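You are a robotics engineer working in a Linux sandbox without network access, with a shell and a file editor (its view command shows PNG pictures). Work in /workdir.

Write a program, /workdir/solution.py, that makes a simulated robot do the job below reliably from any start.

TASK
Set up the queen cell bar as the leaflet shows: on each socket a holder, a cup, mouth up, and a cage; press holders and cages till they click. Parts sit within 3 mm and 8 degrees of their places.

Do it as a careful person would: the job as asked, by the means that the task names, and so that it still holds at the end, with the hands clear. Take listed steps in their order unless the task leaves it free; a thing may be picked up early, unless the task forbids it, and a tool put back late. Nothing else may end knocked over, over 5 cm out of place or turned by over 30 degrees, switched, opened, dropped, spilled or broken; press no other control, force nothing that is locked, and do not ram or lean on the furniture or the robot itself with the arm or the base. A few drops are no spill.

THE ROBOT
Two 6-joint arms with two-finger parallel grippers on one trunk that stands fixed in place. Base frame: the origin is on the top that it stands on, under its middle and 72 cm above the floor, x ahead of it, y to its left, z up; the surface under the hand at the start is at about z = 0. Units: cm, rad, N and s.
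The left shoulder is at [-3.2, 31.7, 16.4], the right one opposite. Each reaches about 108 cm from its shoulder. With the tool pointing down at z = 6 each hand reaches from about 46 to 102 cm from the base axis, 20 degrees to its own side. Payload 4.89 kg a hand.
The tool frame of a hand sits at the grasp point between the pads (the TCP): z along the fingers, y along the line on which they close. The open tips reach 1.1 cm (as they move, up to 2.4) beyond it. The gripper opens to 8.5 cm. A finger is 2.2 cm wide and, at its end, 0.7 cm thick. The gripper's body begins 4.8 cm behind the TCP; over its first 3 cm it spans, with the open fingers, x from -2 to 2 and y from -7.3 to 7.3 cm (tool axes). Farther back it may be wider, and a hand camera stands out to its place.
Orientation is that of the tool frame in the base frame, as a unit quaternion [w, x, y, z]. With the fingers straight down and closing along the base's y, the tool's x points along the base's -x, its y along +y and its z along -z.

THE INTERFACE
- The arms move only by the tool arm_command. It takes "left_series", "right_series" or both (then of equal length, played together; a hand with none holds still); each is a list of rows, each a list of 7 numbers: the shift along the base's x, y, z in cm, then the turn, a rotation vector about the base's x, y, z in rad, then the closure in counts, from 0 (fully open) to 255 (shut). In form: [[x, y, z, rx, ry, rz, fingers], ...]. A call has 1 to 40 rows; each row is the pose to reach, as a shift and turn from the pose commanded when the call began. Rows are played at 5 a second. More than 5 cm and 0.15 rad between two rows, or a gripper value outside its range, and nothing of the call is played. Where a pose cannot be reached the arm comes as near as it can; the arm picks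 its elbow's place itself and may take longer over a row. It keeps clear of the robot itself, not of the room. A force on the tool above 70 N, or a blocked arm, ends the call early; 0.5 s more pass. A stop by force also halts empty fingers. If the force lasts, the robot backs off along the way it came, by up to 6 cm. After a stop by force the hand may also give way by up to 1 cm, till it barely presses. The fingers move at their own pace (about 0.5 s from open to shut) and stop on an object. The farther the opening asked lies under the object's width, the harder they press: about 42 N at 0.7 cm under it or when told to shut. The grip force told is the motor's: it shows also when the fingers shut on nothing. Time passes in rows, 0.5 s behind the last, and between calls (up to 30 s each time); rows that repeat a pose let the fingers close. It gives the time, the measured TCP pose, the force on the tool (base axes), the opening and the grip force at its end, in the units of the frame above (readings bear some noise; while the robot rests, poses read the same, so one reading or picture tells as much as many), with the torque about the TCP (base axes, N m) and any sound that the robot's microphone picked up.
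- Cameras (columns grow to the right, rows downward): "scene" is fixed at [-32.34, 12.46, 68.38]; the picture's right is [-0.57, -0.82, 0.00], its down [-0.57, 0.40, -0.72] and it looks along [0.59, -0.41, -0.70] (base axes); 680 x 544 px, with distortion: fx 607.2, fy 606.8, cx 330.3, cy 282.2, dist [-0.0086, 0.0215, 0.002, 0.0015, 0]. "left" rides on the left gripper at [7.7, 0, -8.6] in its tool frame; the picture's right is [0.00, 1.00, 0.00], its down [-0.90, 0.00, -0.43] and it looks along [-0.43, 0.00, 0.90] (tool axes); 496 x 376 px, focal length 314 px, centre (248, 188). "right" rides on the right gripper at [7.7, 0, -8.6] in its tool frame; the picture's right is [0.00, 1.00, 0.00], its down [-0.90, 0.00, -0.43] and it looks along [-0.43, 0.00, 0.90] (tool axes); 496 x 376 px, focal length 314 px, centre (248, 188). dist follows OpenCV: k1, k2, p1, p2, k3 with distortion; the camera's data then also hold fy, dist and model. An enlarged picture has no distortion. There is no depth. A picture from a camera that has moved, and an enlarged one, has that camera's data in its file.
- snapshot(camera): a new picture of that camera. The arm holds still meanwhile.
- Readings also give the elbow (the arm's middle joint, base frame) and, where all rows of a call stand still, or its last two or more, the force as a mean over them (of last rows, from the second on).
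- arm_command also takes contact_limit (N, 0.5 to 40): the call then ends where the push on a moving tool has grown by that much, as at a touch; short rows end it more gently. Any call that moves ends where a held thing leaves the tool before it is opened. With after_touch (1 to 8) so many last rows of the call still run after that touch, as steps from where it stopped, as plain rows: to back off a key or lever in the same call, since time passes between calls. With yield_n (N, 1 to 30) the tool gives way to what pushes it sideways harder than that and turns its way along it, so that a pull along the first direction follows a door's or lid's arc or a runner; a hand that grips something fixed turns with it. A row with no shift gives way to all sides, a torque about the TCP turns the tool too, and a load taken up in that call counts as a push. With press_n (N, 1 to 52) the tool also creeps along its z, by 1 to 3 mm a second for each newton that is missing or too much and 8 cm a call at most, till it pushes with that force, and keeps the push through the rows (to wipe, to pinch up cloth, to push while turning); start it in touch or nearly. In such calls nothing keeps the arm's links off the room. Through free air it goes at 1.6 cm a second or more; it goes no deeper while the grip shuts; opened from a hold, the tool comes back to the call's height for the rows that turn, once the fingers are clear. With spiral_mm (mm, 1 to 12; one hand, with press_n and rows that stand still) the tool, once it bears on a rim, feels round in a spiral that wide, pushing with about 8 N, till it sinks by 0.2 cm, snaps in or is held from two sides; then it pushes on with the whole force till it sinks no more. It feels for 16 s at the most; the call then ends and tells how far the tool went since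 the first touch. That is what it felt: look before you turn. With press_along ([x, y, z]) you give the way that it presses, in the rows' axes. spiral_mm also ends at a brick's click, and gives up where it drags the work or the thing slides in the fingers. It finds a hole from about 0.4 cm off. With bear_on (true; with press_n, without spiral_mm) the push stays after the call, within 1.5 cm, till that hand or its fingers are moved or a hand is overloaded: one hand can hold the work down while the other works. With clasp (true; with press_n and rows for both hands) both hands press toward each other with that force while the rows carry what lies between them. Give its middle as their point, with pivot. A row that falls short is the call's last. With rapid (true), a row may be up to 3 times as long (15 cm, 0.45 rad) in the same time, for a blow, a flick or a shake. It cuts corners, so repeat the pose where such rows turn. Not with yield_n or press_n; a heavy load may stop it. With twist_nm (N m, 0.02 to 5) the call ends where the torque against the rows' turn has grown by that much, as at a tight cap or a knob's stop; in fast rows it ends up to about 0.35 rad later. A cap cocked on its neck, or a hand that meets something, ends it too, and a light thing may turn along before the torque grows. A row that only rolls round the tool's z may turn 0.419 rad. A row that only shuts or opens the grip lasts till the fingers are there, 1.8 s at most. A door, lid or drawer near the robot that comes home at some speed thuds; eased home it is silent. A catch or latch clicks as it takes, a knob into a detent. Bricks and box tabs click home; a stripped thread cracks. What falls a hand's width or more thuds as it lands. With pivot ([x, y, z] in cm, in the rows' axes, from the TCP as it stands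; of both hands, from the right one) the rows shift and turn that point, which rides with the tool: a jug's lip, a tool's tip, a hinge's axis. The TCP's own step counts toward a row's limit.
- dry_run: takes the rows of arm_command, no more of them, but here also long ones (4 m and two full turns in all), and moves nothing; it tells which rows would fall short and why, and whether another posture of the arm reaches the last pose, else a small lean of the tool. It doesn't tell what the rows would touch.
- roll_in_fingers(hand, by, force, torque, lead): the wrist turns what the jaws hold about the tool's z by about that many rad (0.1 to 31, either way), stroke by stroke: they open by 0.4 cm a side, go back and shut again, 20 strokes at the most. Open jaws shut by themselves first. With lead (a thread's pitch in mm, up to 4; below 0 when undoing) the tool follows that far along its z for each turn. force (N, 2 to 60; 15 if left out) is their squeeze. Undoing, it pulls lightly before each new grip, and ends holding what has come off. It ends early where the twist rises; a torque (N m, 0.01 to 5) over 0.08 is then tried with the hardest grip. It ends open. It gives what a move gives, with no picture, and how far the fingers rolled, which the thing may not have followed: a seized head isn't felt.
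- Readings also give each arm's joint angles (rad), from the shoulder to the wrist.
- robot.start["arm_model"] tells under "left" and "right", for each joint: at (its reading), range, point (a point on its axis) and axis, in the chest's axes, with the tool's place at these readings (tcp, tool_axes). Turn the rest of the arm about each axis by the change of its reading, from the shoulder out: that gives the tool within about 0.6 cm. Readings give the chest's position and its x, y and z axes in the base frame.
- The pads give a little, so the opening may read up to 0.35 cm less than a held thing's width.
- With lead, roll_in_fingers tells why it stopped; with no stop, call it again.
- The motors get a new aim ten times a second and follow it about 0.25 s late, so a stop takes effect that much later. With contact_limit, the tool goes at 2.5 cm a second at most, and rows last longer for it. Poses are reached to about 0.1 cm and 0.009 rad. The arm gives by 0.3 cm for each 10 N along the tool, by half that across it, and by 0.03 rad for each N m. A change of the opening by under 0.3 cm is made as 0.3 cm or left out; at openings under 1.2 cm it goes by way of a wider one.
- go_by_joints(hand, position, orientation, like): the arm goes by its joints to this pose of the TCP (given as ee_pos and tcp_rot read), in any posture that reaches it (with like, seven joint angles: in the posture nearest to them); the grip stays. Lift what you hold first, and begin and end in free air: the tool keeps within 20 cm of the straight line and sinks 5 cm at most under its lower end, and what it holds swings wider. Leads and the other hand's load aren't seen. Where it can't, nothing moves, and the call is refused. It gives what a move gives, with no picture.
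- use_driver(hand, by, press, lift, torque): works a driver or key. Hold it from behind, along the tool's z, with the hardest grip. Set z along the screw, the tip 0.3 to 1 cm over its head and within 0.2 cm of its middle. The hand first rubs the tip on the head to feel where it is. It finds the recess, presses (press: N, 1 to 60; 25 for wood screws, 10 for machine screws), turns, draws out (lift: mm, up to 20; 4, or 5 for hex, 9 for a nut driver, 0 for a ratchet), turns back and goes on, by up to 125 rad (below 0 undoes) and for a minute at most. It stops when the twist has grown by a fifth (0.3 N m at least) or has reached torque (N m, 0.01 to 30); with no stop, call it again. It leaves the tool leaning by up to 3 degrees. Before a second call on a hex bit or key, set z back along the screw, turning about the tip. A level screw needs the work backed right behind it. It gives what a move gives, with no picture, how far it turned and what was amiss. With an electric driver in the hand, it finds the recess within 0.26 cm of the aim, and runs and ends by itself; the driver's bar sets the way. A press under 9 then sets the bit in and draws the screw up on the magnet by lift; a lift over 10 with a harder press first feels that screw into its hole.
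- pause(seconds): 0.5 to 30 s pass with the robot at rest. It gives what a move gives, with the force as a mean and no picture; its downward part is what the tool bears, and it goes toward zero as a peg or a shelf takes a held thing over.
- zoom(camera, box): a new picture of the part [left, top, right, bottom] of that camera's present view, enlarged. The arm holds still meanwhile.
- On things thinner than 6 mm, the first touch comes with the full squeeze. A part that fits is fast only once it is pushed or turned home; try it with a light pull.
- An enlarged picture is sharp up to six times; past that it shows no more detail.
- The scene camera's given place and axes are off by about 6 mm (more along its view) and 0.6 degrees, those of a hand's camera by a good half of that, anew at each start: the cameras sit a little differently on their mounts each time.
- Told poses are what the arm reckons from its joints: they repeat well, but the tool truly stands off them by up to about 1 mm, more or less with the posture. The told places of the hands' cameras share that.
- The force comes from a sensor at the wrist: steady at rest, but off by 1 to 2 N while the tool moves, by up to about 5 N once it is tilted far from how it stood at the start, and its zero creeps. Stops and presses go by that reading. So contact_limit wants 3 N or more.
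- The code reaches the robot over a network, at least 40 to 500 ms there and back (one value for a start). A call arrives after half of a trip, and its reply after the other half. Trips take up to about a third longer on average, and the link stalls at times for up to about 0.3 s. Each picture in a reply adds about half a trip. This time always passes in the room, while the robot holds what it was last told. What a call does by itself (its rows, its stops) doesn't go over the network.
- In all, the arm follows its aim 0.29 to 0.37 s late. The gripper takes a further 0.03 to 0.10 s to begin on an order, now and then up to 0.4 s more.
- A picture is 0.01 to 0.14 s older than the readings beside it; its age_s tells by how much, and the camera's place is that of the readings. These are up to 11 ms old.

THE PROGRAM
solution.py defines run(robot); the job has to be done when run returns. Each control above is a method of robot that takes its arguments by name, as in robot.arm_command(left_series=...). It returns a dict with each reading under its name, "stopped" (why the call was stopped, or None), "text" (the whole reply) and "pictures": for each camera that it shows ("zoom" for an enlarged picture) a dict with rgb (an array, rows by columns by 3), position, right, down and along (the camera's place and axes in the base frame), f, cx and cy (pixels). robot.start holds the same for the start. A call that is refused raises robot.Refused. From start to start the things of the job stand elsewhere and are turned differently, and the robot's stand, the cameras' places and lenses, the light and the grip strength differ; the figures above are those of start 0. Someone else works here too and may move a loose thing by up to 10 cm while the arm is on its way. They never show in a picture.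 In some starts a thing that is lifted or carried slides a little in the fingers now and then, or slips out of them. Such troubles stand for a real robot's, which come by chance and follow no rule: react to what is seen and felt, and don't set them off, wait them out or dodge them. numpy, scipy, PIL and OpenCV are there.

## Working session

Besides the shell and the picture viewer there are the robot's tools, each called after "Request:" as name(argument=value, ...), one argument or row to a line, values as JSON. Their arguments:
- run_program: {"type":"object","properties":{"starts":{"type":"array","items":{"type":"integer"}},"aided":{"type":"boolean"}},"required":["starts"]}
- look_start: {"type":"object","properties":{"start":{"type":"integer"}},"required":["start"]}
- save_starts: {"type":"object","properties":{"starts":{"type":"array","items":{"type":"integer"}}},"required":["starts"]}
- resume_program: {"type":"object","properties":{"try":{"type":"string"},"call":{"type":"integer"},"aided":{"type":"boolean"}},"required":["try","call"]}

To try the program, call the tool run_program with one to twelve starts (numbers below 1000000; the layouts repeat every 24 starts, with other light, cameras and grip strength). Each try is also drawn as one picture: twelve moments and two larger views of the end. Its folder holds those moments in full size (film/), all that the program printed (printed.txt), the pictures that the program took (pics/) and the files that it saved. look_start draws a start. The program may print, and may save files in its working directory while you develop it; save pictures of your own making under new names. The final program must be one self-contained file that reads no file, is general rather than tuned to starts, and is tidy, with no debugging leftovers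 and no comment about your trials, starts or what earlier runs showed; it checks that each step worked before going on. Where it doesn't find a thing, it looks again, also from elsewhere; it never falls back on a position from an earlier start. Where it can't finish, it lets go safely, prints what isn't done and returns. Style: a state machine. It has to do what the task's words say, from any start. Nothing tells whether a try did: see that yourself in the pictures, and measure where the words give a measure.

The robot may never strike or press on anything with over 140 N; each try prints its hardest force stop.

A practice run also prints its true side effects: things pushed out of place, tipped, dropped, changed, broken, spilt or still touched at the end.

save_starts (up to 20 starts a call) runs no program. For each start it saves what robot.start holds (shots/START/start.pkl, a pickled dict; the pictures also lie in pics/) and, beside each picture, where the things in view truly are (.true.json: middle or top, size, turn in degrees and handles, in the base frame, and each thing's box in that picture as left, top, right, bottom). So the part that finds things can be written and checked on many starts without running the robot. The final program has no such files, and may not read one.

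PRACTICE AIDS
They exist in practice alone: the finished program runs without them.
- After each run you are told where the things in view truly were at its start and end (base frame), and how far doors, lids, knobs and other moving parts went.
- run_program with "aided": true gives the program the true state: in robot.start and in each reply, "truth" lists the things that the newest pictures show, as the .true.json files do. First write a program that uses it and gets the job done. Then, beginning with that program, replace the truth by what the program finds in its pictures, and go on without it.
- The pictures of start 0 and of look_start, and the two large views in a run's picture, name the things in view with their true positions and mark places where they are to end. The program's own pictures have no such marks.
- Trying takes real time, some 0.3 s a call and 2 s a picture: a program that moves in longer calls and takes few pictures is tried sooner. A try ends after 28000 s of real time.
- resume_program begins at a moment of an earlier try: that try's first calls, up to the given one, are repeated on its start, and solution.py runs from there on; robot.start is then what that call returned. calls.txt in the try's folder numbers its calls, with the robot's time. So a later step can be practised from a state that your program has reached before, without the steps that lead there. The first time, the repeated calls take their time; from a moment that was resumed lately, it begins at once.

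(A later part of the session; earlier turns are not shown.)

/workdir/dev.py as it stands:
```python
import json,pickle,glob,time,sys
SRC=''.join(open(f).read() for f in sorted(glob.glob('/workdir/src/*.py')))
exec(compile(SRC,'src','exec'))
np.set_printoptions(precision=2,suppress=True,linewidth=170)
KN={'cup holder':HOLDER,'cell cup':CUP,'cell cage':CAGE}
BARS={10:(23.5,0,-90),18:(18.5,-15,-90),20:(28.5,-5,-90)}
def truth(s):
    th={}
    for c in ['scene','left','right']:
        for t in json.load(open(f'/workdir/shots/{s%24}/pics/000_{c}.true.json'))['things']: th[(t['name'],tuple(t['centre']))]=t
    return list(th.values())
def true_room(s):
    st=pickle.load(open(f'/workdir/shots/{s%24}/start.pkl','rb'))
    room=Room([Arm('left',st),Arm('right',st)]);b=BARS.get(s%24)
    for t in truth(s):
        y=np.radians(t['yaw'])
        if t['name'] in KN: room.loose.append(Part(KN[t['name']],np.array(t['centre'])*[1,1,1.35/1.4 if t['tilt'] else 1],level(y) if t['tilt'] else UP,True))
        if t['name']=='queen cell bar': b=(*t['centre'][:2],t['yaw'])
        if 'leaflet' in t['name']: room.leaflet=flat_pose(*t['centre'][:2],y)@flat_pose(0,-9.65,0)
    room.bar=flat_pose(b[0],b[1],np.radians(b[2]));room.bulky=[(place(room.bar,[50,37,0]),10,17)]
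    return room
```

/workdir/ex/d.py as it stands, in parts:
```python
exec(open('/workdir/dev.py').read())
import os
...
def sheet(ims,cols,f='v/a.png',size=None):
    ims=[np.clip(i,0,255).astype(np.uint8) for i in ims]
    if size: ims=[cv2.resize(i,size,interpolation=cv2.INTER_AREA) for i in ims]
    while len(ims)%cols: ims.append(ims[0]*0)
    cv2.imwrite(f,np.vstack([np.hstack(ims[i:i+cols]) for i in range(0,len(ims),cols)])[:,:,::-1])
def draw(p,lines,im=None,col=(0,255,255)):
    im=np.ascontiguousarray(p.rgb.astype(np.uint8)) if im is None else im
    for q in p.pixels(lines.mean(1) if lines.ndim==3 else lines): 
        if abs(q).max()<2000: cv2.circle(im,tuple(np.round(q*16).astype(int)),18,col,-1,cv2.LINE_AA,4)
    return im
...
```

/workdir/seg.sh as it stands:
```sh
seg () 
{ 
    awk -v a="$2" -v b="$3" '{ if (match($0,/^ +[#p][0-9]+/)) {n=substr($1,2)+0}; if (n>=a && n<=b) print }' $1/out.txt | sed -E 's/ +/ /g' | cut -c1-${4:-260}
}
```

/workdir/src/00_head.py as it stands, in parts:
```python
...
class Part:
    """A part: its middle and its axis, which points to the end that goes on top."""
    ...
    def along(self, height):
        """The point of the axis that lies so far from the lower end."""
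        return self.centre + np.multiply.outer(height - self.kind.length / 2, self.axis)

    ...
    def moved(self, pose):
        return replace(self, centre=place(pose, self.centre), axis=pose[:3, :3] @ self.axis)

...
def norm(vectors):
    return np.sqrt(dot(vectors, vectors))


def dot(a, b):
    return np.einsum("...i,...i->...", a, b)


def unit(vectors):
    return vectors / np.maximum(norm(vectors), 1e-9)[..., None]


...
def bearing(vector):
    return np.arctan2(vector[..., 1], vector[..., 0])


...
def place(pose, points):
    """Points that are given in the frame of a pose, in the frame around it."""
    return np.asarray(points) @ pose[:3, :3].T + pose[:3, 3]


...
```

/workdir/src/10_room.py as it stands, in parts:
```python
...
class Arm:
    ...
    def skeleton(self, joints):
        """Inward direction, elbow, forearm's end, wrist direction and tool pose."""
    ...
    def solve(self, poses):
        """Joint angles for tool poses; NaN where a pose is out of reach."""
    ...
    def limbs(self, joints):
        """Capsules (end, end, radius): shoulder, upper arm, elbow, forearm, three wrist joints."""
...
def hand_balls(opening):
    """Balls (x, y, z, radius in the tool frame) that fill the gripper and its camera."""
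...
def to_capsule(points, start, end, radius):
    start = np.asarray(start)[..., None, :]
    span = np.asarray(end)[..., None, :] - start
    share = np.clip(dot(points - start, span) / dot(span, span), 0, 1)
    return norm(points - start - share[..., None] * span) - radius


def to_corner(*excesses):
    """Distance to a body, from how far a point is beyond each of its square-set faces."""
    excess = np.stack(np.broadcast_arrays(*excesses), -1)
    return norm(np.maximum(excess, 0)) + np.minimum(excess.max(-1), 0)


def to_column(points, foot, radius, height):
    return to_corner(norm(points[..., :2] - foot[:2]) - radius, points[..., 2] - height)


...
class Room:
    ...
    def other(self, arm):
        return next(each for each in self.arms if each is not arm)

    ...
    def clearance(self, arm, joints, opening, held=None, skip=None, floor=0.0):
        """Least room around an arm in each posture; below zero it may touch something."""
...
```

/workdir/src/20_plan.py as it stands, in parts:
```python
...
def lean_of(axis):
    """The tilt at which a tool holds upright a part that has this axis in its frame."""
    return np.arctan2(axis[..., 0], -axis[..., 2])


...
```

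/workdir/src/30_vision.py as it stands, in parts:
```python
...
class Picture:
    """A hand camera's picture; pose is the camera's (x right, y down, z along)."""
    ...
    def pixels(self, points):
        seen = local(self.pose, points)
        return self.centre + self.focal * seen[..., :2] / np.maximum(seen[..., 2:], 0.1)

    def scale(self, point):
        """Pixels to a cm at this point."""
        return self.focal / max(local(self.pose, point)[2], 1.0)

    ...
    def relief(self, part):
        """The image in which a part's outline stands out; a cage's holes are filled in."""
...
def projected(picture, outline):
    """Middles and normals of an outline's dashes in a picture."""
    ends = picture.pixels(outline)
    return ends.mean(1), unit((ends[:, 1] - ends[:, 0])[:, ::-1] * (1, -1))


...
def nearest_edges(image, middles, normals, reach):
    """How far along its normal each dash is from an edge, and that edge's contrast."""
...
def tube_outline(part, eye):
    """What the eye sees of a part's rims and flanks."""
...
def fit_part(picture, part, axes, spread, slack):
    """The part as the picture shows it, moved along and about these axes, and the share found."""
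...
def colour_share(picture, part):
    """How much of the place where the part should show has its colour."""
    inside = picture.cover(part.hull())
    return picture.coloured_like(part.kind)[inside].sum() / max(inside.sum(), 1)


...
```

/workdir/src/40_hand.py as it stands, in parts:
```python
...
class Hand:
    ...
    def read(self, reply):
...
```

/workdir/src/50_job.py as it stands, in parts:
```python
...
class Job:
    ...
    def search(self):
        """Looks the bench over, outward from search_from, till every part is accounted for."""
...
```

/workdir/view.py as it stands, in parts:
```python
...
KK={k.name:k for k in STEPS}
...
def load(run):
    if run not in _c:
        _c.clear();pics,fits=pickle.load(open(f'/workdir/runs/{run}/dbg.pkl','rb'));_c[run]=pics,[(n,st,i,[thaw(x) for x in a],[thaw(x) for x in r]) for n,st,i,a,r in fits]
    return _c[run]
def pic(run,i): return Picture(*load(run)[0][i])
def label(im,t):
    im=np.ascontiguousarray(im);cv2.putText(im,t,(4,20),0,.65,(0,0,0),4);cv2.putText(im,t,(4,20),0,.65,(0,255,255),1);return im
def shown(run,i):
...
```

Request:
run_program(
  starts=[2,3,15],
  aided=true,
)

```text
start 2: the program ran to its end; ended at 435 s after 2519 calls; force stops 0; side effects: none; picture: runs/012_start2/film.png
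truly, at the start (base frame, cm): cell cup middle [18.9, 12.5, 0.8], turned -123.0 degrees; cell cup middle [19.6, 22.8, 0.8], turned -176.0 degrees; cell cup middle [49.1, 2.5, 0.8], turned -173.0 degrees; cell cup middle [29.4, 22.6, 0.8], turned 141.0 degrees; cup holder middle [22.2, 32.3, 1.0], turned 53.0 degrees; cell cage middle [12.7, -2.5, 1.4], turned 64.0 degrees; cup holder middle [36.2, 24.9, 1.0], turned -81.0 degrees; cell cage middle [20.4, -19.4, 1.4], turned -27.0 degrees; cup holder middle [36.8, -5.7, 1.0], turned 56.0 degrees; cell cage middle [43.8, -9.4, 1.4], turned 44.0 degrees; cup holder middle [13.3, 6.2, 1.0], turned -57.0 degrees; cell cage middle [36.0, -15.1, 1.4], turned -33.0 degrees; cell bar leaflet middle [64.5, 1.9, 13.3], turned -95.0 degrees; queen cell bar middle [28.5, 0.0, 4.2], turned -90.0 degrees
truly, at the end (base frame, cm): cell cup middle [18.9, 12.5, 0.8], turned -123.0 degrees; cell cup middle [19.6, 22.8, 0.8], turned -176.0 degrees; cell cup middle [49.1, 2.5, 0.8], turned -173.0 degrees; cell cup middle [29.4, 22.6, 0.8], turned 141.0 degrees; cup holder middle [22.2, 32.3, 1.0], turned 53.0 degrees; cell cage middle [12.7, -2.5, 1.4], turned 64.0 degrees; cup holder middle [36.2, 24.9, 1.0], turned -81.0 degrees; cell cage middle [20.4, -19.4, 1.4], turned -27.0 degrees; cup holder middle [36.8, -5.7, 1.0], turned 56.0 degrees; cell cage middle [43.8, -9.4, 1.4], turned 44.0 degrees; cup holder middle [13.3, 6.2, 1.0], turned -57.0 degrees; cell cage middle [36.0, -15.1, 1.4], turned -33.0 degrees
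2513

start 3: the program ran to its end; ended at 366 s after 2692 calls; force stops 0; side effects: none; picture: runs/012_start3/film.png
truly, at the start (base frame, cm): cell cup middle [13.2, 8.2, 0.8], turned 9.0 degrees; cell cup middle [32.9, -17.4, 0.8], turned -12.0 degrees; cell cup middle [25.1, -2.6, 0.8], turned 146.0 degrees; cell cup middle [15.2, -25.1, 0.8], turned 148.0 degrees; cup holder middle [0.0, -26.2, 1.0], turned 88.0 degrees; cell cage middle [49.9, -47.4, 1.4], turned -12.0 degrees; cup holder middle [0.3, -19.9, 1.0], turned 148.0 degrees; cell cage middle [37.3, -42.0, 1.4], turned 0.0 degrees; cup holder middle [6.5, -25.7, 1.0], turned 90.0 degrees; cell cage middle [56.7, -40.3, 1.4], turned 16.0 degrees; cup holder middle [22.8, -6.5, 1.0], turned -30.0 degrees; cell cage middle [20.9, -34.8, 1.4], turned 77.0 degrees; cell bar leaflet middle [40.6, 3.0, 13.3], turned -37.0 degrees; queen cell bar middle [27.2, -22.3, 4.2], turned -45.0 degrees
truly, at the end (base frame, cm): cell cup middle [13.2, 8.2, 0.8], turned 9.0 degrees; cell cup middle [32.9, -17.4, 0.8], turned -12.0 degrees; cell cup middle [25.1, -2.6, 0.8], turned 146.0 degrees; cell cup middle [15.2, -25.1, 0.8], turned 148.0 degrees; cup holder middle [0.0, -26.2, 1.0], turned 88.0 degrees; cell cage middle [49.9, -47.4, 1.4], turned -12.0 degrees; cup holder middle [0.3, -19.9, 1.0], turned 148.0 degrees; cell cage middle [37.3, -42.0, 1.4], turned 0.0 degrees; cup holder middle [6.5, -25.7, 1.0], turned 90.0 degrees; cell cage middle [56.7, -40.3, 1.4], turned 16.0 degrees; cup holder middle [22.8, -6.5, 1.0], turned -30.0 degrees; cell cage middle [20.9, -34.8, 1.4], turned 77.0 degrees
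2686

start 15: the program ran to its end; ended at 443 s after 2503 calls; force stops 0; side effects: none; picture: runs/012_start15/film.png
truly, at the start (base frame, cm): cell cup middle [44.3, -4.0, 0.8], turned 38.0 degrees; cell cup middle [47.8, 12.2, 0.8], turned -144.0 degrees; cell cup middle [18.7, 6.1, 0.8], turned 28.0 degrees; cell cup middle [23.5, 20.2, 0.8], turned -27.0 degrees; cup holder middle [35.6, 24.5, 1.0], turned -120.0 degrees; cell cage middle [14.1, -13.9, 1.4], turned -36.0 degrees; cup holder middle [38.1, 15.5, 1.0], turned -141.0 degrees; cell cage middle [33.1, -33.8, 1.4], turned 88.0 degrees; cup holder middle [26.1, 15.3, 1.0], turned 122.0 degrees; cell cage middle [39.5, -12.9, 1.4], turned 110.0 degrees; cup holder middle [36.0, -6.1, 1.0], turned -29.0 degrees; cell cage middle [26.2, -29.8, 1.4], turned 15.0 degrees; cell bar leaflet middle [63.3, 6.2, 13.3], turned -85.0 degrees; small straw skep middle [65.5, -55.0, 8.2], turned -90.0 degrees; queen cell bar middle [28.5, -5.0, 4.2], turned -90.0 degrees
truly, at the end (base frame, cm): cell cup middle [44.3, -4.0, 0.8], turned 38.0 degrees; cell cup middle [47.8, 12.2, 0.8], turned -144.0 degrees; cell cup middle [18.7, 6.1, 0.8], turned 28.0 degrees; cell cup middle [23.5, 20.2, 0.8], turned -27.0 degrees; cup holder middle [35.6, 24.5, 1.0], turned -120.0 degrees; cell cage middle [14.1, -13.9, 1.4], turned -36.0 degrees; cup holder middle [38.1, 15.5, 1.0], turned -141.0 degrees; cell cage middle [33.1, -33.8, 1.4], turned 88.0 degrees; cup holder middle [26.1, 15.3, 1.0], turned 122.0 degrees; cell cage middle [39.5, -12.9, 1.4], turned 110.0 degrees; cup holder middle [36.0, -6.1, 1.0], turned -29.0 degrees; cell cage middle [26.2, -29.8, 1.4], turned 15.0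 degrees
2497
```

```bash
cd /workdir && python3 - <<'E'
exec(open('dev.py').read())
for s in range(24):
    r=true_room(s)
    near=[(p.kind.name,p.centre[:2].tolist()) for p in r.loose if min(norm((p.centre-a.base)[:2]) for a in r.arms)<17 or norm(p.centre[:2])<10]
    print(s,r.arms[1].base,len(r.loose),r.bar[:2,3],round(np.degrees(bearing(r.bar[:3,0]))),near)
E
ls runs/012_start3/film
```

```text
0 [  6.   -41.99  16.4 ] 12 [ 27.2 -22.3] -45 [('holder', [17.6, -29.8]), ('holder', [-4.7, -6.0])]
1 [  6.   -41.98  16.4 ] 12 [ 28.5 -10. ] -90 [('cage', [17.1, -49.6]), ('cage', [18.1, -30.6])]
2 [  6.   -42.01  16.38] 12 [28.5  0. ] -90 []
3 [  5.99 -42.01  16.4 ] 12 [ 27.2 -22.3] -45 [('holder', [0.0, -26.2]), ('holder', [6.5, -25.7]), ('cage', [20.9, -34.8])]
4 [  6.   -42.01  16.41] 10 [ 27.2 -22.3] -45 [('holder', [11.3, -25.9]), ('cage', [18.9, -31.3])]
5 [  6.01 -42.01  16.39] 12 [28.5  5. ] -90 [('holder', [8.8, 31.3])]
6 [  5.99 -42.02  16.4 ] 12 [28.5  5. ] -90 [('cage', [9.8, -25.7])]
7 [  6.   -42.01  16.39] 12 [28.5  0. ] -90 []
8 [  6.   -41.99  16.4 ] 11 [ 27.2 -22.3] -45 [('cup', [4.6, -6.6]), ('holder', [1.3, -26.0])]
9 [  6.03 -41.99  16.41] 12 [ 27.2 -22.3] -45 [('cup', [7.7, -29.9]), ('cage', [18.7, -32.1])]
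10 [  6.02 -42.    16.39] 11 [23.5  0. ] -90 []
11 [  6.   -42.01  16.4 ] 11 [ 27.2 -22.3] -45 [('cup', [7.1, -4.2])]
12 [  6.   -42.    16.41] 11 [ 27.2 -22.3] -45 []
13 [  6.   -41.99  16.4 ] 12 [ 27.2 -22.3] -45 [('holder', [17.9, -31.0])]
14 [  6.01 -41.98  16.42] 11 [ 27.2 -22.3] -45 [('cup', [15.5, -36.5]), ('cage', [18.1, -33.5])]
15 [  6.   -41.99  16.4 ] 12 [28.5 -5. ] -90 []
16 [  6.01 -42.01  16.41] 12 [ 23.5 -15. ] -90 []
17 [  6.   -42.01  16.41] 11 [ 27.2 -22.3] -45 [('cup', [16.8, -36.7]), ('holder', [8.4, -5.0])]
18 [  6.02 -42.02  16.39] 9 [ 18.5 -15. ] -90 [('cage', [19.7, -37.1]), ('cage', [9.0, -26.3])]
19 [  6.   -41.99  16.39] 12 [28.5 10. ] -90 [('cup', [18.7, 32.7]), ('holder', [18.3, 45.2])]
20 [  5.99 -42.    16.4 ] 11 [28.5 -5. ] -90 []
21 [  5.99 -42.01  16.38] 11 [ 27.2 -22.3] -45 [('cup', [12.0, -28.7]), ('holder', [6.9, -6.6])]
22 [  6.01 -42.02  16.39] 11 [ 27.2 -22.3] -45 [('cup', [10.3, -27.3]), ('holder', [18.3, -39.1]), ('holder', [14.0, -28.5]), ('cage', [17.1, -32.9])]
23 [  6.01 -42.    16.39] 11 [ 20.2 -15.2] -45 [('holder', [9.4, 0.7]), ('holder', [-2.8, 8.1]), ('cage', [17.0, -33.2])]
00_0s.png
01_22s.png
02_42s.png
03_63s.png
04_83s.png
05_104s.png
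06_135s.png
07_166s.png
08_204s.png
09_251s.png
10_308s.png
11_366s.png
```

View /workdir/runs/012_start3/film.png

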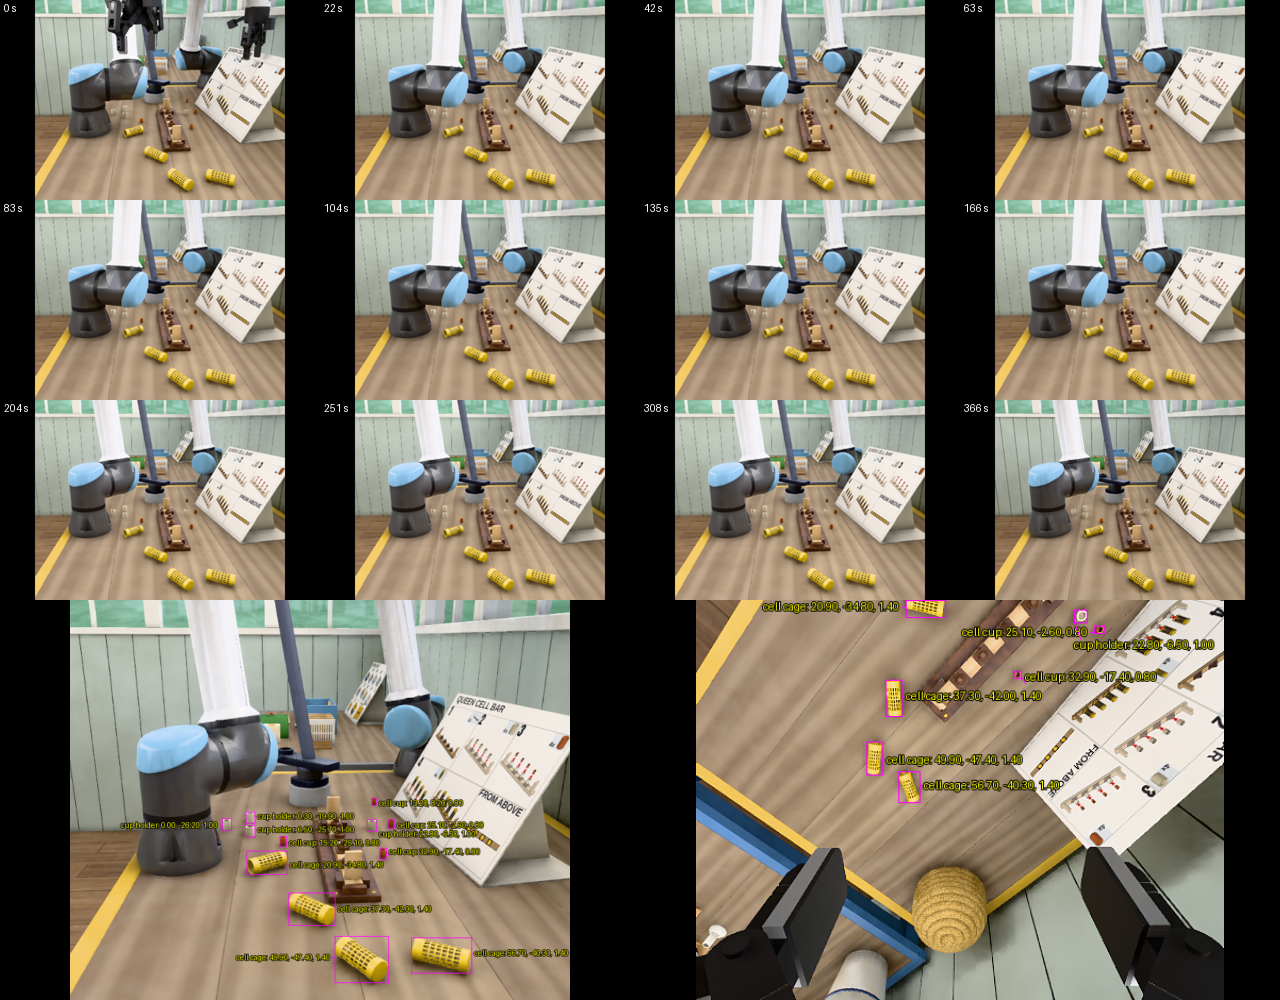

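```bash
cd /workdir && cat > ex/c4.py <<'E'
exec(open('/workdir/dev.py').read())
import re,collections
room=true_room(2);room.bar=None;room.leaflet=None;room.bulky=[];room.loose=[]
D=sum([pickle.load(open(f,'rb')) for f in glob.glob('runs/012_*/probe.pkl')],[])
print(collections.Counter(re.sub(r'[0-9.]+','N',d[4])[:130] for d in D).most_common(6))
B=[];FREE=[]
for name,op,oq,P,text in D:
    m=re.search(r"row (\d+): the arm would meet",text)
    k=int(m[1])-1 if m else None
    if 'short' in text and not m: continue
    if k is not None: B.append((name,op,oq,P[k],k,P[k-1]))
    for j in range(17,len(P) if k is None else k,1): FREE.append((name,op,oq,P[j]))
pickle.dump((B,FREE),open('/tmp/probe.pkl','wb'));print(len(D),len(B),len(FREE),sum(b[4]<=17 for b in B))
g=[]
for name,op,oq,P,k,_ in B:
    arm=room.arms[name=='right'];room.other(arm).joints=oq
    g.append(room.clearance(arm,arm.solve(P),op,floor=-10)[0])
g=np.array(g);k=np.array([b[4] for b in B]);o=np.array([b[1] for b in B])
for op in (3,8.5): print(np.percentile(g[(k>17)&(o==op)],[0,1,10,30,50,70,90,99,100]))
print(np.percentile(g[k<=17],[0,10,50,90,100]))
E
python3 ex/c4.py
```

```text
[('every row is in reach', 3378), ("right hand would fall short: row N (row N: the arm would meet the robot's body; short by N cm and N rad; no clear posture reaches ", 184), ("left hand would fall short: row N (row N: the arm would meet the robot's body; short by N cm and N rad; no clear posture reaches t", 167), ("right hand would fall short: row N, N (row N: the arm would meet the robot's body; short by N cm and N rad; no clear posture reach", 160), ("left hand would fall short: row N, N, N (row N: the arm would meet the robot's body; short by N cm and N rad; no clear posture rea", 151), ("left hand would fall short: row N,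 N (row N: the arm would meet the robot's body; short by N cm and N rad; no clear posture reache", 135)]
7696 4318 132733 3
[-3.71 -3.21 -2.25 -1.19 -0.6  -0.04  0.55  1.62  2.52]
[-4.35 -3.19 -2.14 -1.13 -0.6  -0.01  0.5   1.64  2.42]
[1.29 1.43 2.   3.34 3.67]
```

```bash
cd /workdir && cat > ex/c5.py <<'E'
exec(open('/workdir/dev.py').read())
import collections
room=true_room(2);room.bar=None;room.leaflet=None;room.bulky=[];room.loose=[]
B,FREE=pickle.load(open('/tmp/probe.pkl','rb'))
N='sh ua el fa w1 w2 w3'.split()
def pairs(name,op,oq,tool):
    arm=room.arms[name=='right'];oth=room.other(arm);q=arm.solve(tool)
    b=hand_balls(op);L=arm.limbs(q)
    nm=(['pad']*15+['f0','f1','f2','f3']*2+['in1','in2','in3','in4','back','back'])*2+['body','camarm','cam']
    p=[place(tool,b[:,:3])];r=list(b[:,3])
    for n,(a,e,rr) in zip(N[1:],L[1:]): p.append(np.linspace(a,e,12)[4*(n=='ua'):]);r+=[rr]*len(p[-1]);nm+=[n]*len(p[-1])
    p=np.vstack(p);r=np.array(r);nm=np.array(nm);x,y,z=p.T
    G={'foot':to_column(p,np.zeros(2),5,4.5)-1.1,'neck':to_column(p,np.zeros(2),4.6,9)-.6,'plate':to_corner(abs(x)-7.6,abs(y)-2.7,abs(z-10)-1.2)-.7,'knob':to_corner(np.hypot(x+7,y)-3.7,abs(z-10.5)-1.7)-.7,'post':to_capsule(p,(-.8,0,11),(-19,0,102),2)-1}
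    for t,a in(('own',arm),('oth',oth)): G[t+'flange']=to_column(p,a.base,7.6,3.5)-1.1;G[t+'base']=to_column(p,a.base,6.3,23)-1.5
    for m,l in zip(N,oth.limbs(oq)): G['o'+m]=to_capsule(p,*l)-1.5
    for m,l in zip(N[:4],L): G[m]=np.where(np.isin(nm,N[:5]+(['w2','w3'] if m=='fa' else [])),99,to_capsule(p,*l)-1.3)
    k=min(G,key=lambda k:(G[k]-r).min());i=(G[k]-r).argmin()
    return (G[k]-r)[i],k,nm[i],p[i]
if __name__=='__main__':
  R=collections.defaultdict(list)
  for name,op,oq,P,k,_ in B:
    g,a,b,p=pairs(name,op,oq,P);R[a,b].append((g,p[2]))
  for k,v in sorted(R.items()):
    v=np.array(v)
    if (v[:,0]>0).sum()>2: print(k[0],k[1],len(v),np.percentile(v[:,0],[5,50,90,100]),'z of worst',v[v[:,0].argsort()[-3:],1].round())
E
python3 ex/c5.py
```

```text
oel w2 11 [-1.34 -0.69  0.65  0.67] z of worst [55. 52. 53.]
oel w3 18 [-1.05  0.16  0.53  0.58] z of worst [55. 54. 52.]
osh back 91 [-2.51 -1.06  0.25  0.99] z of worst [19. 21. 19.]
osh cam 214 [-2.87 -1.18  0.15  0.99] z of worst [21. 20. 19.]
osh f0 15 [-1.11 -0.48  0.51  1.24] z of worst [17. 14. 13.]
osh f1 189 [-2.15 -0.65  0.15  1.51] z of worst [14. 18. 11.]
osh f2 96 [-2.13 -0.9   0.34  1.43] z of worst [16. 19. 19.]
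osh f3 205 [-2.47 -0.82  0.41  1.34] z of worst [19. 21. 20.]
osh pad 79 [-2.04 -0.55  0.78  2.  ] z of worst [24. 20. 20.]
osh w2 22 [-2.41 -0.3   0.34  0.95] z of worst [22. 23. 25.]
osh w3 21 [-2.34 -0.83  0.19  0.33] z of worst [24. 22. 15.]
othbase f1 9 [-0.31  0.94  1.64  1.69] z of worst [ 9. 10. 10.]
othbase pad 7 [-1.5   0.77  2.08  2.34] z of worst [7. 8. 8.]
oua back 21 [-0.73  0.72  1.4   1.8 ] z of worst [22. 24. 34.]
oua cam 65 [-2.34 -0.07  0.75  1.29] z of worst [37. 22. 21.]
oua f1 20 [-1.95 -0.74  0.66  1.08] z of worst [27. 30. 29.]
oua f3 22 [-2.   -0.12  1.21  1.48] z of worst [23. 22. 21.]
oua pad 28 [-1.77 -0.86  1.25  1.68] z of worst [24. 24. 25.]
oua w2 70 [-3.13 -1.24 -0.07  0.52] z of worst [46. 43. 40.]
oua w3 57 [-2.35 -0.9   0.4   1.29] z of worst [25. 46. 50.]
ownbase cam 13 [-0.29  0.03  0.29  0.39] z of worst [24. 23. 25.]
ownbase pad 80 [-1.08  1.01  1.99  2.52] z of worst [7. 7. 7.]
ownflange pad 33 [0.63 1.49 2.17 2.29] z of worst [6. 6. 6.]
post el 300 [-3.41 -2.   -0.7   0.22] z of worst [45. 44. 42.]
sh back 43 [-0.35  0.1   0.39  0.94] z of worst [22. 19. 15.]
sh cam 620 [-1.62 -0.75 -0.11  1.77] z of worst [19. 19. 20.]
sh f0 4 [0.41 0.43 0.83 0.99] z of worst [17. 14. 11.]
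sh f1 578 [-1.45 -0.01  0.51  2.06] z of worst [18. 12. 11.]
sh f2 230 [-1.32 -0.1   0.51  1.04] z of worst [14. 13. 13.]
sh f3 351 [-1.59 -0.41  0.35  1.76] z of worst [14. 15. 14.]
sh pad 399 [-1.12  0.16  0.8   1.15] z of worst [25. 11.  9.]
ua pad 18 [-2.02  0.7   1.06  1.3 ] z of worst [26. 26. 26.]
ua w2 37 [-0.52  0.03  0.48  1.04] z of worst [31. 30. 31.]
```

```bash
cd /workdir && cat > ex/c6.py <<'E'
exec(open('/workdir/ex/c5.py').read().split('if __name__')[0])
rows=[]
for name,op,oq,P,k,P0 in B:
    g,a,b,p=pairs(name,op,oq,P)
    if a in('ownbase','ownflange','othbase','othflange') or (a in('sh','osh') and g>0.9):
        arm=room.arms[name=='right'];t=arm if a[:3] in('own','sh') else room.other(arm);q=arm.solve(P) if t is arm else oq
        inw=t.skeleton(q)[0];hb=hand_balls(op);pts=place(P,hb[:,:3])-t.base*(1,1,0);pts[:,1]*=t.side
        rad=norm(pts[:,:2])-hb[:,3];rad[pts[:,2]-hb[:,3]>13]=99;i=rad.argmin()
        if rad[i]<13: rows.append((np.degrees(bearing(pts[i])),rad[i],pts[i,2],*(abs(pts[i,:2])-hb[i,3]),g))
rows=np.array(sorted(rows));print(rows[::4].round(1))
E
python3 ex/c6.py
```

```text
[[-100.2    9.7    7.6    1.4    9.5    1.9]
 [ -74.3    9.5    5.4    2.3    9.1    1.5]
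 [ -70.8    9.6    7.4    2.9    9.     1.5]
 [ -66.1   11.3   13.4    4.2   10.3   -0.3]
 [ -61.6    6.6    8.9    3.     5.8   -1.2]
 [ -56.1    9.9    5.     5.4    8.2    1.6]
 [ -54.     9.9    4.3    5.7    8.     0.9]
 [ -50.9   10.1    6.4    6.2    7.7    1.8]
 [ -46.8   11.     9.8    7.4    8.     0. ]
 [ -43.9    8.9    9.3    6.3    6.1    1.1]
 [ -41.     9.8    3.4    7.3    6.3    1.1]
 [ -37.5    9.8    6.3    7.7    5.8    1.1]
 [ -33.9   12.9   12.9   10.6    6.8   -0.9]
 [ -25.6   12.6   13.3   11.3    5.2   -0.6]
 [ -22.4    9.1    6.1    8.4    3.3    1.3]
 [ -16.9    9.5    5.     9.     2.5    1.1]
 [ -14.7    9.3    5.6    9.     2.1    1.5]
 [ -12.     9.     5.5    8.8    1.6    1.2]
 [  -9.1    9.6    6.8    9.5    1.2    1.8]
 [  -5.4    9.7    3.6    9.7    0.6    1. ]
 [  -2.9    8.6    8.6    8.6    0.1    0.8]
 [  -0.6    7.4   10.8    7.4   -0.3   -0.4]
 [   1.6    9.9    6.8    9.9   -0.1    2.1]
 [   5.4    7.     8.7    7.     0.4   -0.8]
 [   7.8   10.3    5.6   10.2    1.1    2.3]
 [   9.9    9.9    5.7    9.8    1.4    1.9]
 [  11.7   10.3    6.5   10.1    1.8    2.5]
 [  14.7    9.4    9.1    9.     1.7    1.6]
 [  17.1   12.    10.8   11.5    3.3    0.1]
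 [  18.8    6.3    9.9    5.9    1.8   -1.5]
 [  23.5   11.6    9.7   10.6    4.4    1.1]
 [  26.3    9.3    7.     8.3    3.9    1.5]
 [  30.     9.     7.1    7.7    4.1    1.2]
 [  35.1    9.7    6.9    7.9    5.4    1.9]
 [  41.1    9.1    7.8    6.8    5.9    1.2]
 [  45.4    9.6    7.3    6.6    6.7    1.2]
 [  55.1   11.    10.4    6.2    9.    -0.1]
 [  62.9   10.2    7.2    4.5    9.1    2.4]
 [  69.7   10.     3.6    3.3    9.4    1.3]
 [  78.5    9.9    7.7    1.7    9.7    2.1]]
```

```bash
cd /workdir && python3 - <<'E'
exec(open('dev.py').read())
for p in true_room(16).loose: print(p.kind.name,p.centre[:2],end='; ')
E
echo; . ./seg.sh; seg runs/011_start16 12 50 110 | sed -E 's/err\[.*//' | grep -v with_ends; python3 view.py 4 480 011_start16 12 14 26 30
```

```text
cup [39.1  5.8]; cup [ 32.4 -13. ]; cup [11.1  9.2]; cup [16.1 21.5]; holder [29.1 20. ]; cage [ 16.5 -20.1]; holder [14.6  4.1]; cage [ 42.5 -41. ]; holder [14.9 -9.4]; cage [ 36.2 -20. ]; holder [34.9 -7.2]; cage [ 43.3 -31.3]; 
 #13 l n7 at[ 22.09 -13.22 39.6 ] 
 p15 find_part holder [35.03 -7.16 1. ] [0. 0. 1.] found 0.98
 p16 find_part holder [14.99 -9.4 1. ] [0. 0. 1.] found 0.96
 p17 find_part holder [14.7 4.14 1. ] [0. 0. 1.] found 0.94
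 p18 find_part cup [39.18 5.89 0.8 ] [0. 0. 1.] found 0.80
 p19 find_part cup [ 32.48 -12.92 0.8 ] [0. 0. 1.] found 0.98
 p20 find_part cage [ 16.59 -20.09 1.35] [0.46 0.89 0. ] found 0.92
 p21 find_part cage [ 36.33 -19.97 1.35] [-0.5 0.87 0. ] found 0.89
 p22 find_part cage [ 43.42 -31.29 1.35] [-0.09 1. 0. ] found 0.85
 p23 find_part cage [ 42.75 -41.02 1.35] [0.68 0.73 0. ] found 0.58
 #24 l n6 at[14.94 -1.68 39.3 ] 
 p26 find_part holder [14.73 4.17 1. ] [0. 0. 1.] found 0.81
 p27 find_part holder [52.86 5.06 0.9 ] [-0.02 1. 0. ] found 0.45
 p28 find_part cup [11.17 9.26 0.8 ] [0. 0. 1.] found 0.94
 #29 l n8 at[ 17.45 -21.78 36.73] 
 p31 find_part cage [ 42.75 -40.99 1.35] [0.7 0.72 0. ] found 0.73
 #32 l n8 at[20.04 4.82 39.26] 
 p34 find_part holder [-4.29 7.52 0.9 ] [0.92 0.4 0. ] found 0.52
 p35 find_part holder [ 34.32 -14.58 0.9 ] [-0.11 0.99 0. ] found 0.59
 #36 l n13 at[ -3.49 -29.93 37.85] 
 p38 find_part holder [-0.86 -8.38 0.9 ] [-0.65 0.76 0. ] found 0.62
 p39 find_part holder [-6.48 0.65 0.9 ] [-0.63 0.78 0. ] found 0.37
 #40 l n38 at[ 41.91 -25.31 42.39] 
 #41 l n2 at[ 41.7 -28.12 39.27] 
 p43 find_part holder [ 38.03 -52.22 0.9 ] [0.62 0.78 0. ] found 0.63
 #44 l n15 at[ 1.35 -11.75 38.74] 
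 p46 find_part holder [ 0.91 26.04 0.9 ] [0.99 0.11 0. ] found 0.78
 #47 l n16 at[40.99 7.88 39.24] 
 #49 l n12 at[-0.08 12.73 36.78] 
SEARCH was interrupted: there is no clear way
RECOVER t=85 #50 [0, 0, 0, 0] loose 10 
SEARCH t=85 #50 [0, 0, 0, 0] loose 10 
```

View /workdir/v/a.png

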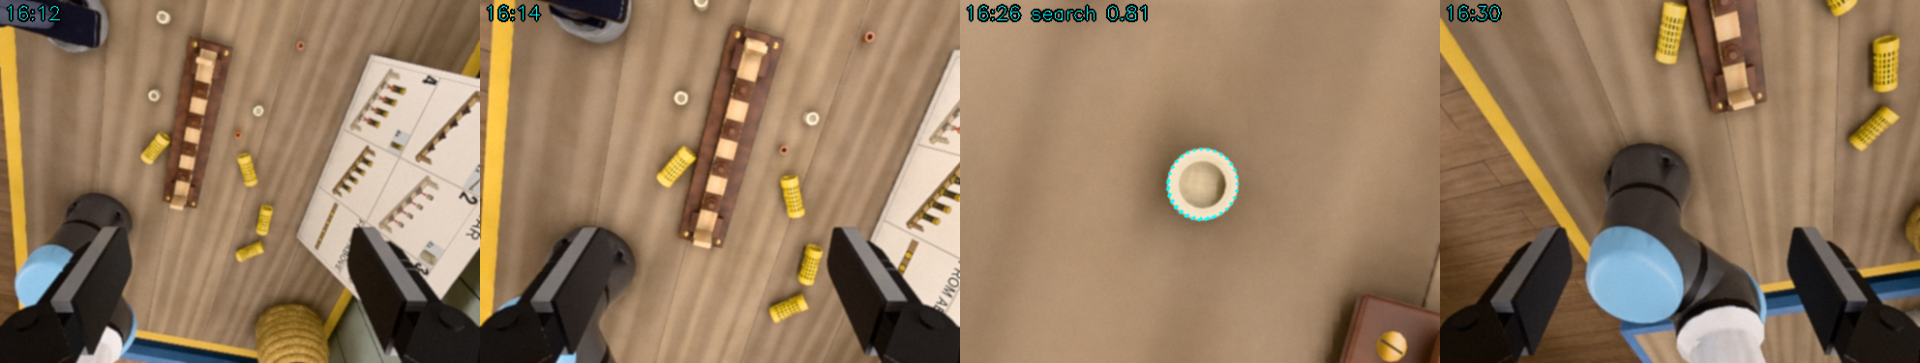

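```bash
cd /workdir && cat > ex/s1.py <<'E'
exec(open('/workdir/view.py').read().split("if __name__")[0])
S=[];ims=[]
for s in (2,13,14,15,17,18,19):
    run=f'011_start{s}';pics,F=load(run)
    for i,f in enumerate(F):
        if f[0]=='seat':
            t=f[3][0];g=F[i-1];p=pic(run,g[2]);part=g[3][0];seen,found=g[4]
            S.append((part.kind.name,s,g[2],found,colour_share(p,seen),seen.centre[2]-t['centre'][2],np.degrees(np.arccos(seen.axis[2]))-t['tilt'],np.degrees(np.arccos(unit(p.eye-part.centre)[2]))))
            if found<0.62 or abs(S[-1][5])>.24: ims.append(label(shown(run,g[2]),' '*22+f'{S[-1][5]:.2f}'))
for k in KK:
    a=np.array([x[3:] for x in S if x[0]==k]);print(k,len(a));print(np.percentile(a,[0,10,50,90,100],axis=0).T)
print(len(ims));sheet(ims[:15],5,size=(372,282))
E
python3 ex/s1.py
```

```text
holder 56
[[ 0.75  0.85  0.95  1.    1.  ]
 [ 0.73  0.81  0.91  0.98  0.99]
 [-0.1  -0.03  0.08  0.16  0.17]
 [-0.52 -0.41  0.13  0.43  0.54]
 [ 1.2  23.7  24.34 26.48 50.18]]
cup 24
[[ 0.82  0.85  0.88  0.9   0.93]
 [ 0.49  0.54  0.67  0.79  0.81]
 [-0.14 -0.04  0.02  0.08  0.11]
 [-0.52 -0.17  0.38  0.86  1.26]
 [23.06 23.82 24.34 25.37 40.33]]
cage 21
[[ 0.66  0.81  0.95  0.98  1.  ]
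 [ 0.76  0.77  0.89  0.91  0.93]
 [-0.12 -0.05 -0.    0.05  0.05]
 [ 0.01  0.19  0.35  0.95  1.46]
 [42.76 54.6  56.15 60.21 61.3 ]]
0Traceback (most recent call last):
  File "/workdir/ex/s1.py", line 12, in <module>
    print(len(ims));sheet(ims[:15],5,size=(372,282))
                    ~~~~~^^^^^^^^^^^^^^^^^^^^^^^^^^^
  File "<string>", line 12, in sheet
    return _nx.concatenate(arrs, 0, dtype=dtype, casting=casting)
           ~~~~~~~~~~~~~~~^^^^^^^^^^^^^^^^^^^^^^^^^^^^^^^^^^^^^^^
ValueError: need at least one array to concatenate
```

View /workdir/v/a.png

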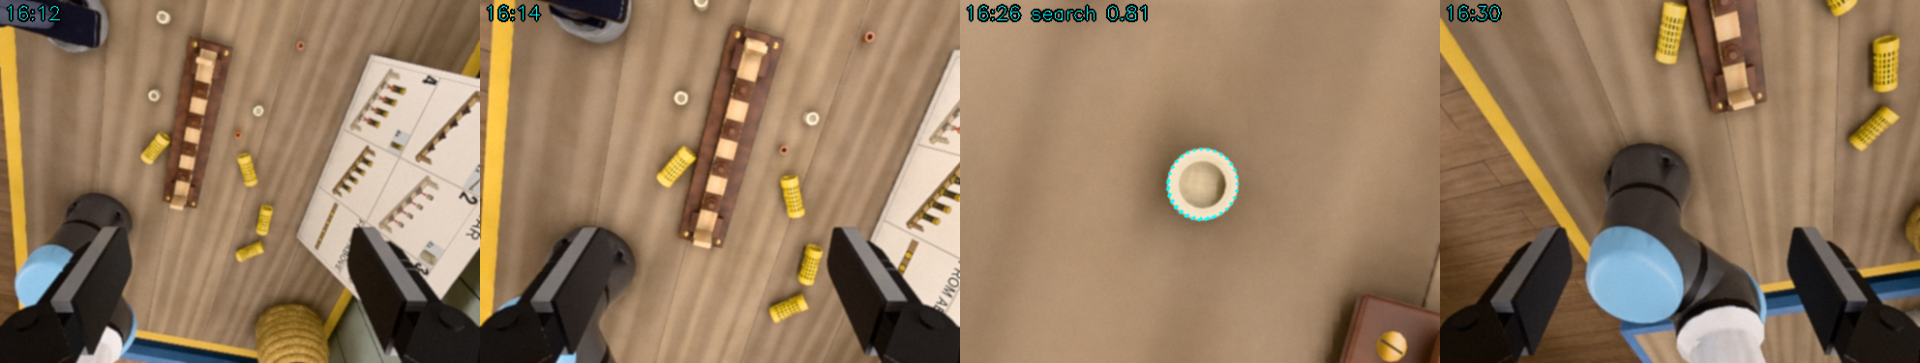

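```bash
cd /workdir && cat > ex/h2.py <<'E'
exec(open('/workdir/view.py').read().split("if __name__")[0])
H=pickle.load(open('/tmp/held.pkl','rb'));R={};ims=[]
for s,n,k,g0,tool0,t0,d0,g1,tool1,t1,d1 in H:
    out=[]
    for g,tool,d in((g0,tool0,d0),(g1,tool1,d1)):
        p=Picture(*d);part=Part(KK[k],*g,True)
        f,fd=fit_part(p,part,tool[:3,:3],(0.3,0.1,0.3,0,0.05,0),0.7)
        a,b=f.moved(np.linalg.inv(tool)),part.moved(np.linalg.inv(tool))
        low=a.along(0.)-b.along(0.);side=np.cross([0,1,0],b.axis)
        out.append([low@side,low[1],low@b.axis,np.degrees(lean_of(a.axis)-lean_of(b.axis)),fd])
        if len(R.get(k,[])) in(1,14): ims.append(label(draw(p,tube_outline(f,p.eye),np.array(d[0]['rgb'])),f'{s}:{n} {fd:.2f}'))
    R.setdefault(k,[]).append(out)
for k,v in R.items():
    v=np.array(v);print(k,'ref',v[:,0].mean(0),v[:,0].std(0),'held',v[:,1].mean(0),v[:,1].std(0),'\n  diff',(v[:,1]-v[:,0]).mean(0),(v[:,1]-v[:,0]).std(0),abs(v[:,1]-v[:,0]).max(0))
sheet(ims,4,size=(420,318))
E
python3 ex/h2.py
```

```text
holder ref [-0.01  0.01 -0.    0.12  0.75] [0.02 0.02 0.04 0.22 0.07] held [-0.01 -0.   -0.    0.03  0.75] [0.05 0.   0.07 0.23 0.08] 
  diff [-0.   -0.01 -0.   -0.09 -0.  ] [0.05 0.02 0.07 0.22 0.06] [0.23 0.06 0.34 0.61 0.17]
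cup ref [ 0.18  0.01 -0.15  2.09  0.79] [0.1  0.04 0.09 0.57 0.09] held [ 0.21 -0.   -0.17  2.23  0.82] [0.06 0.   0.05 0.45 0.04] 
  diff [ 0.03 -0.01 -0.02  0.13  0.02] [0.1  0.04 0.11 0.69 0.08] [0.36 0.16 0.44 2.01 0.38]
cage ref [ 0.01  0.   -0.02  0.38  0.75] [0.08 0.03 0.04 1.71 0.07] held [ 0.07  0.01 -0.03  0.02  0.7 ] [0.13 0.02 0.05 1.96 0.08] 
  diff [ 0.05  0.   -0.01 -0.35 -0.05] [0.08 0.03 0.04 1.9  0.1 ] [0.19 0.08 0.13 4.63 0.27]
```

View /workdir/v/a.png

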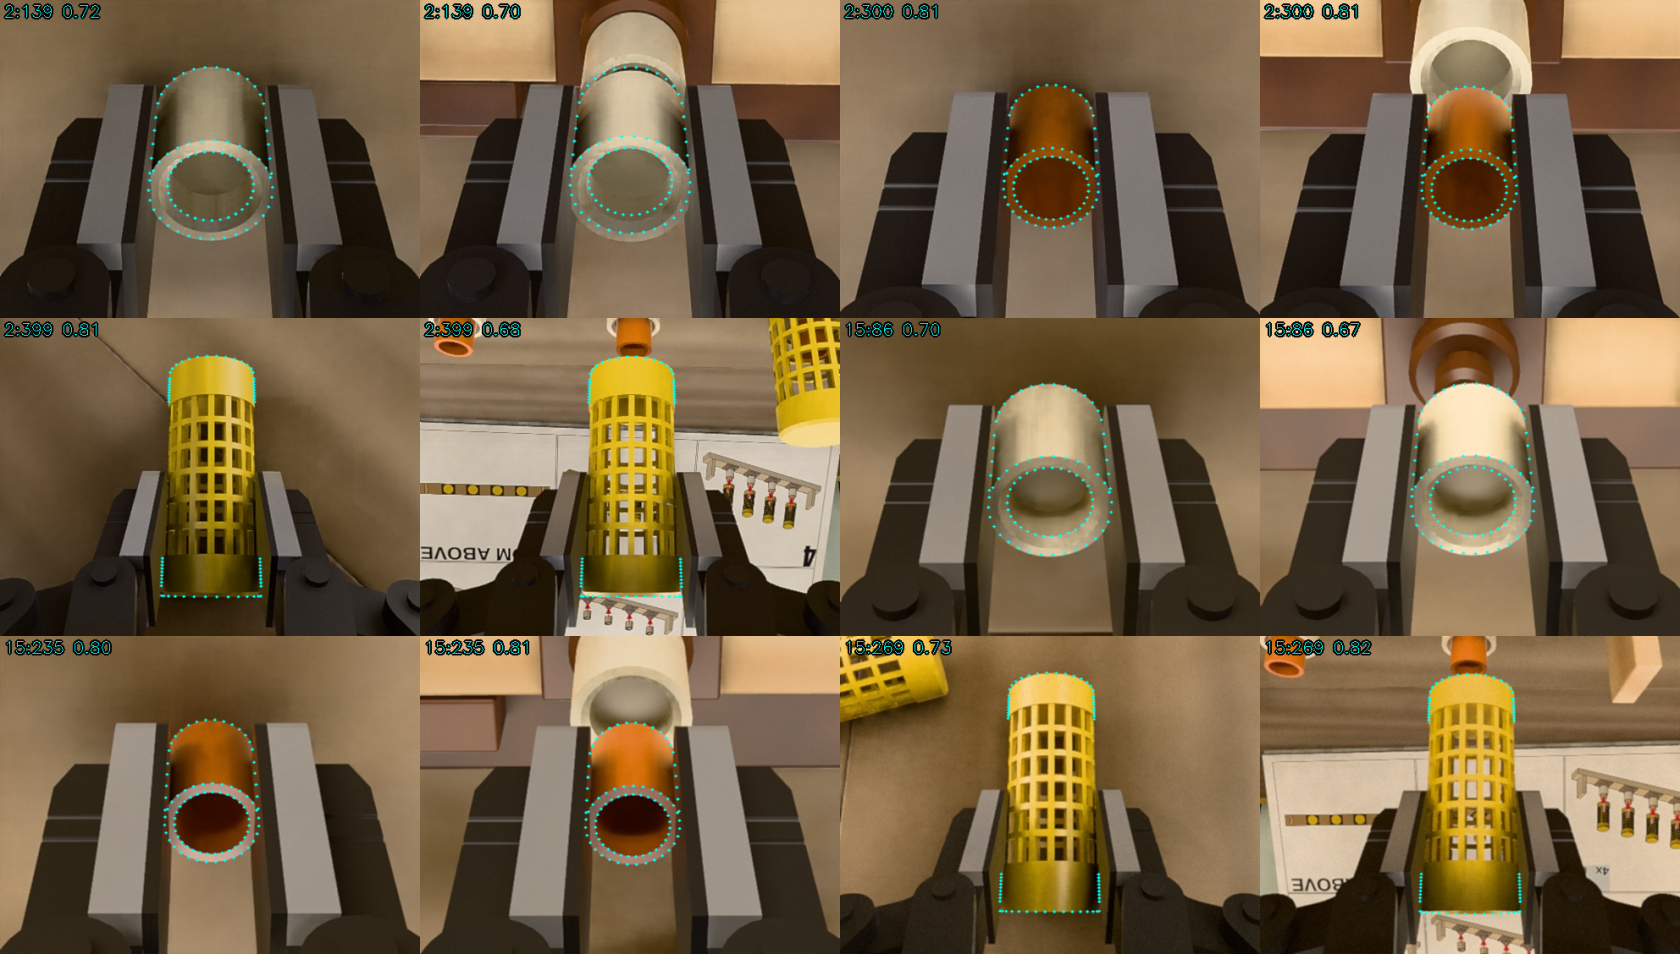

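```bash
cd /workdir && cat > ex/h3.py <<'E'
exec(open('/workdir/view.py').read().split("if __name__")[0])
H=pickle.load(open('/tmp/held.pkl','rb'))
# residual profile per outline piece with constrained fit
for K in ('holder','cup','cage'):
  R={}
  for s,n,k,g0,tool0,t0,d0,g,tool,t1,d in H:
    if k!=K or (s,n)==(2,139) or t1['tilt']>90: continue
    p=Picture(*d);part=Part(KK[k],*g,True);kind=part.kind
    across = unit(np.cross(tool[:3, 1], part.centre - p.eye));axes = np.column_stack([across, tool[:3, 1], np.cross(across, tool[:3, 1])])
    f,fd=fit_part(p,part,axes,(0.4,0.05,0,0,0.003,0),0.7)
    L=tube_outline(f,p.eye);m,nr=projected(p,L);off,c=nearest_edges(p.relief(f),m,nr,4.0)
    pts=L.mean(1);h=(pts-f.centre)@f.axis+kind.length/2;rad=pts-f.along(h);r=norm(rad)
    outw=dot(p.pixels(pts+0.01*unit(rad))-p.pixels(pts),nr);ang=np.degrees(np.arccos(np.clip(unit(rad)@unit(np.cross(np.cross(f.axis,p.eye-f.centre),f.axis)),-1,1)))
    for i in range(len(L)):
        if c[i]>2.5: R.setdefault(('low' if h[i]<.05 else 'bore' if r[i]<kind.radius-.08 else 'top' if h[i]>kind.length-.05 else 'flankL' if h[i]<kind.length/2 else 'flankH',int(ang[i]//45)),[]).append(off[i]*np.sign(outw[i])/p.scale(pts[i])*100)
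  print(K,{f'{k[0]}{k[1]}':round(float(np.median(v)),1) for k,v in sorted(R.items())})
E
python3 ex/h3.py
```

```text
holder {'bore0': 0.2, 'bore1': -0.3, 'bore2': -0.5, 'bore3': -0.9, 'bore4': 0.0, 'flankH1': -2.4, 'flankL1': -1.8, 'low0': 0.0, 'low1': 0.3, 'top0': -0.1, 'top1': 0.2, 'top2': 0.6, 'top3': 1.3, 'top4': -0.1}
cup {'bore0': -0.3, 'bore1': -0.4, 'bore2': -0.2, 'bore3': -0.1, 'flankH1': -0.8, 'flankL1': -1.7, 'low0': -0.3, 'low1': -1.0, 'top0': 0.6, 'top1': 0.4, 'top2': 0.1, 'top3': 0.3}
cage {'flankH1': -1.6, 'flankL1': -0.5, 'low0': -0.3, 'low1': -0.5, 'top0': -0.3, 'top1': -1.4, 'top2': -3.3, 'top3': -1.6}
```

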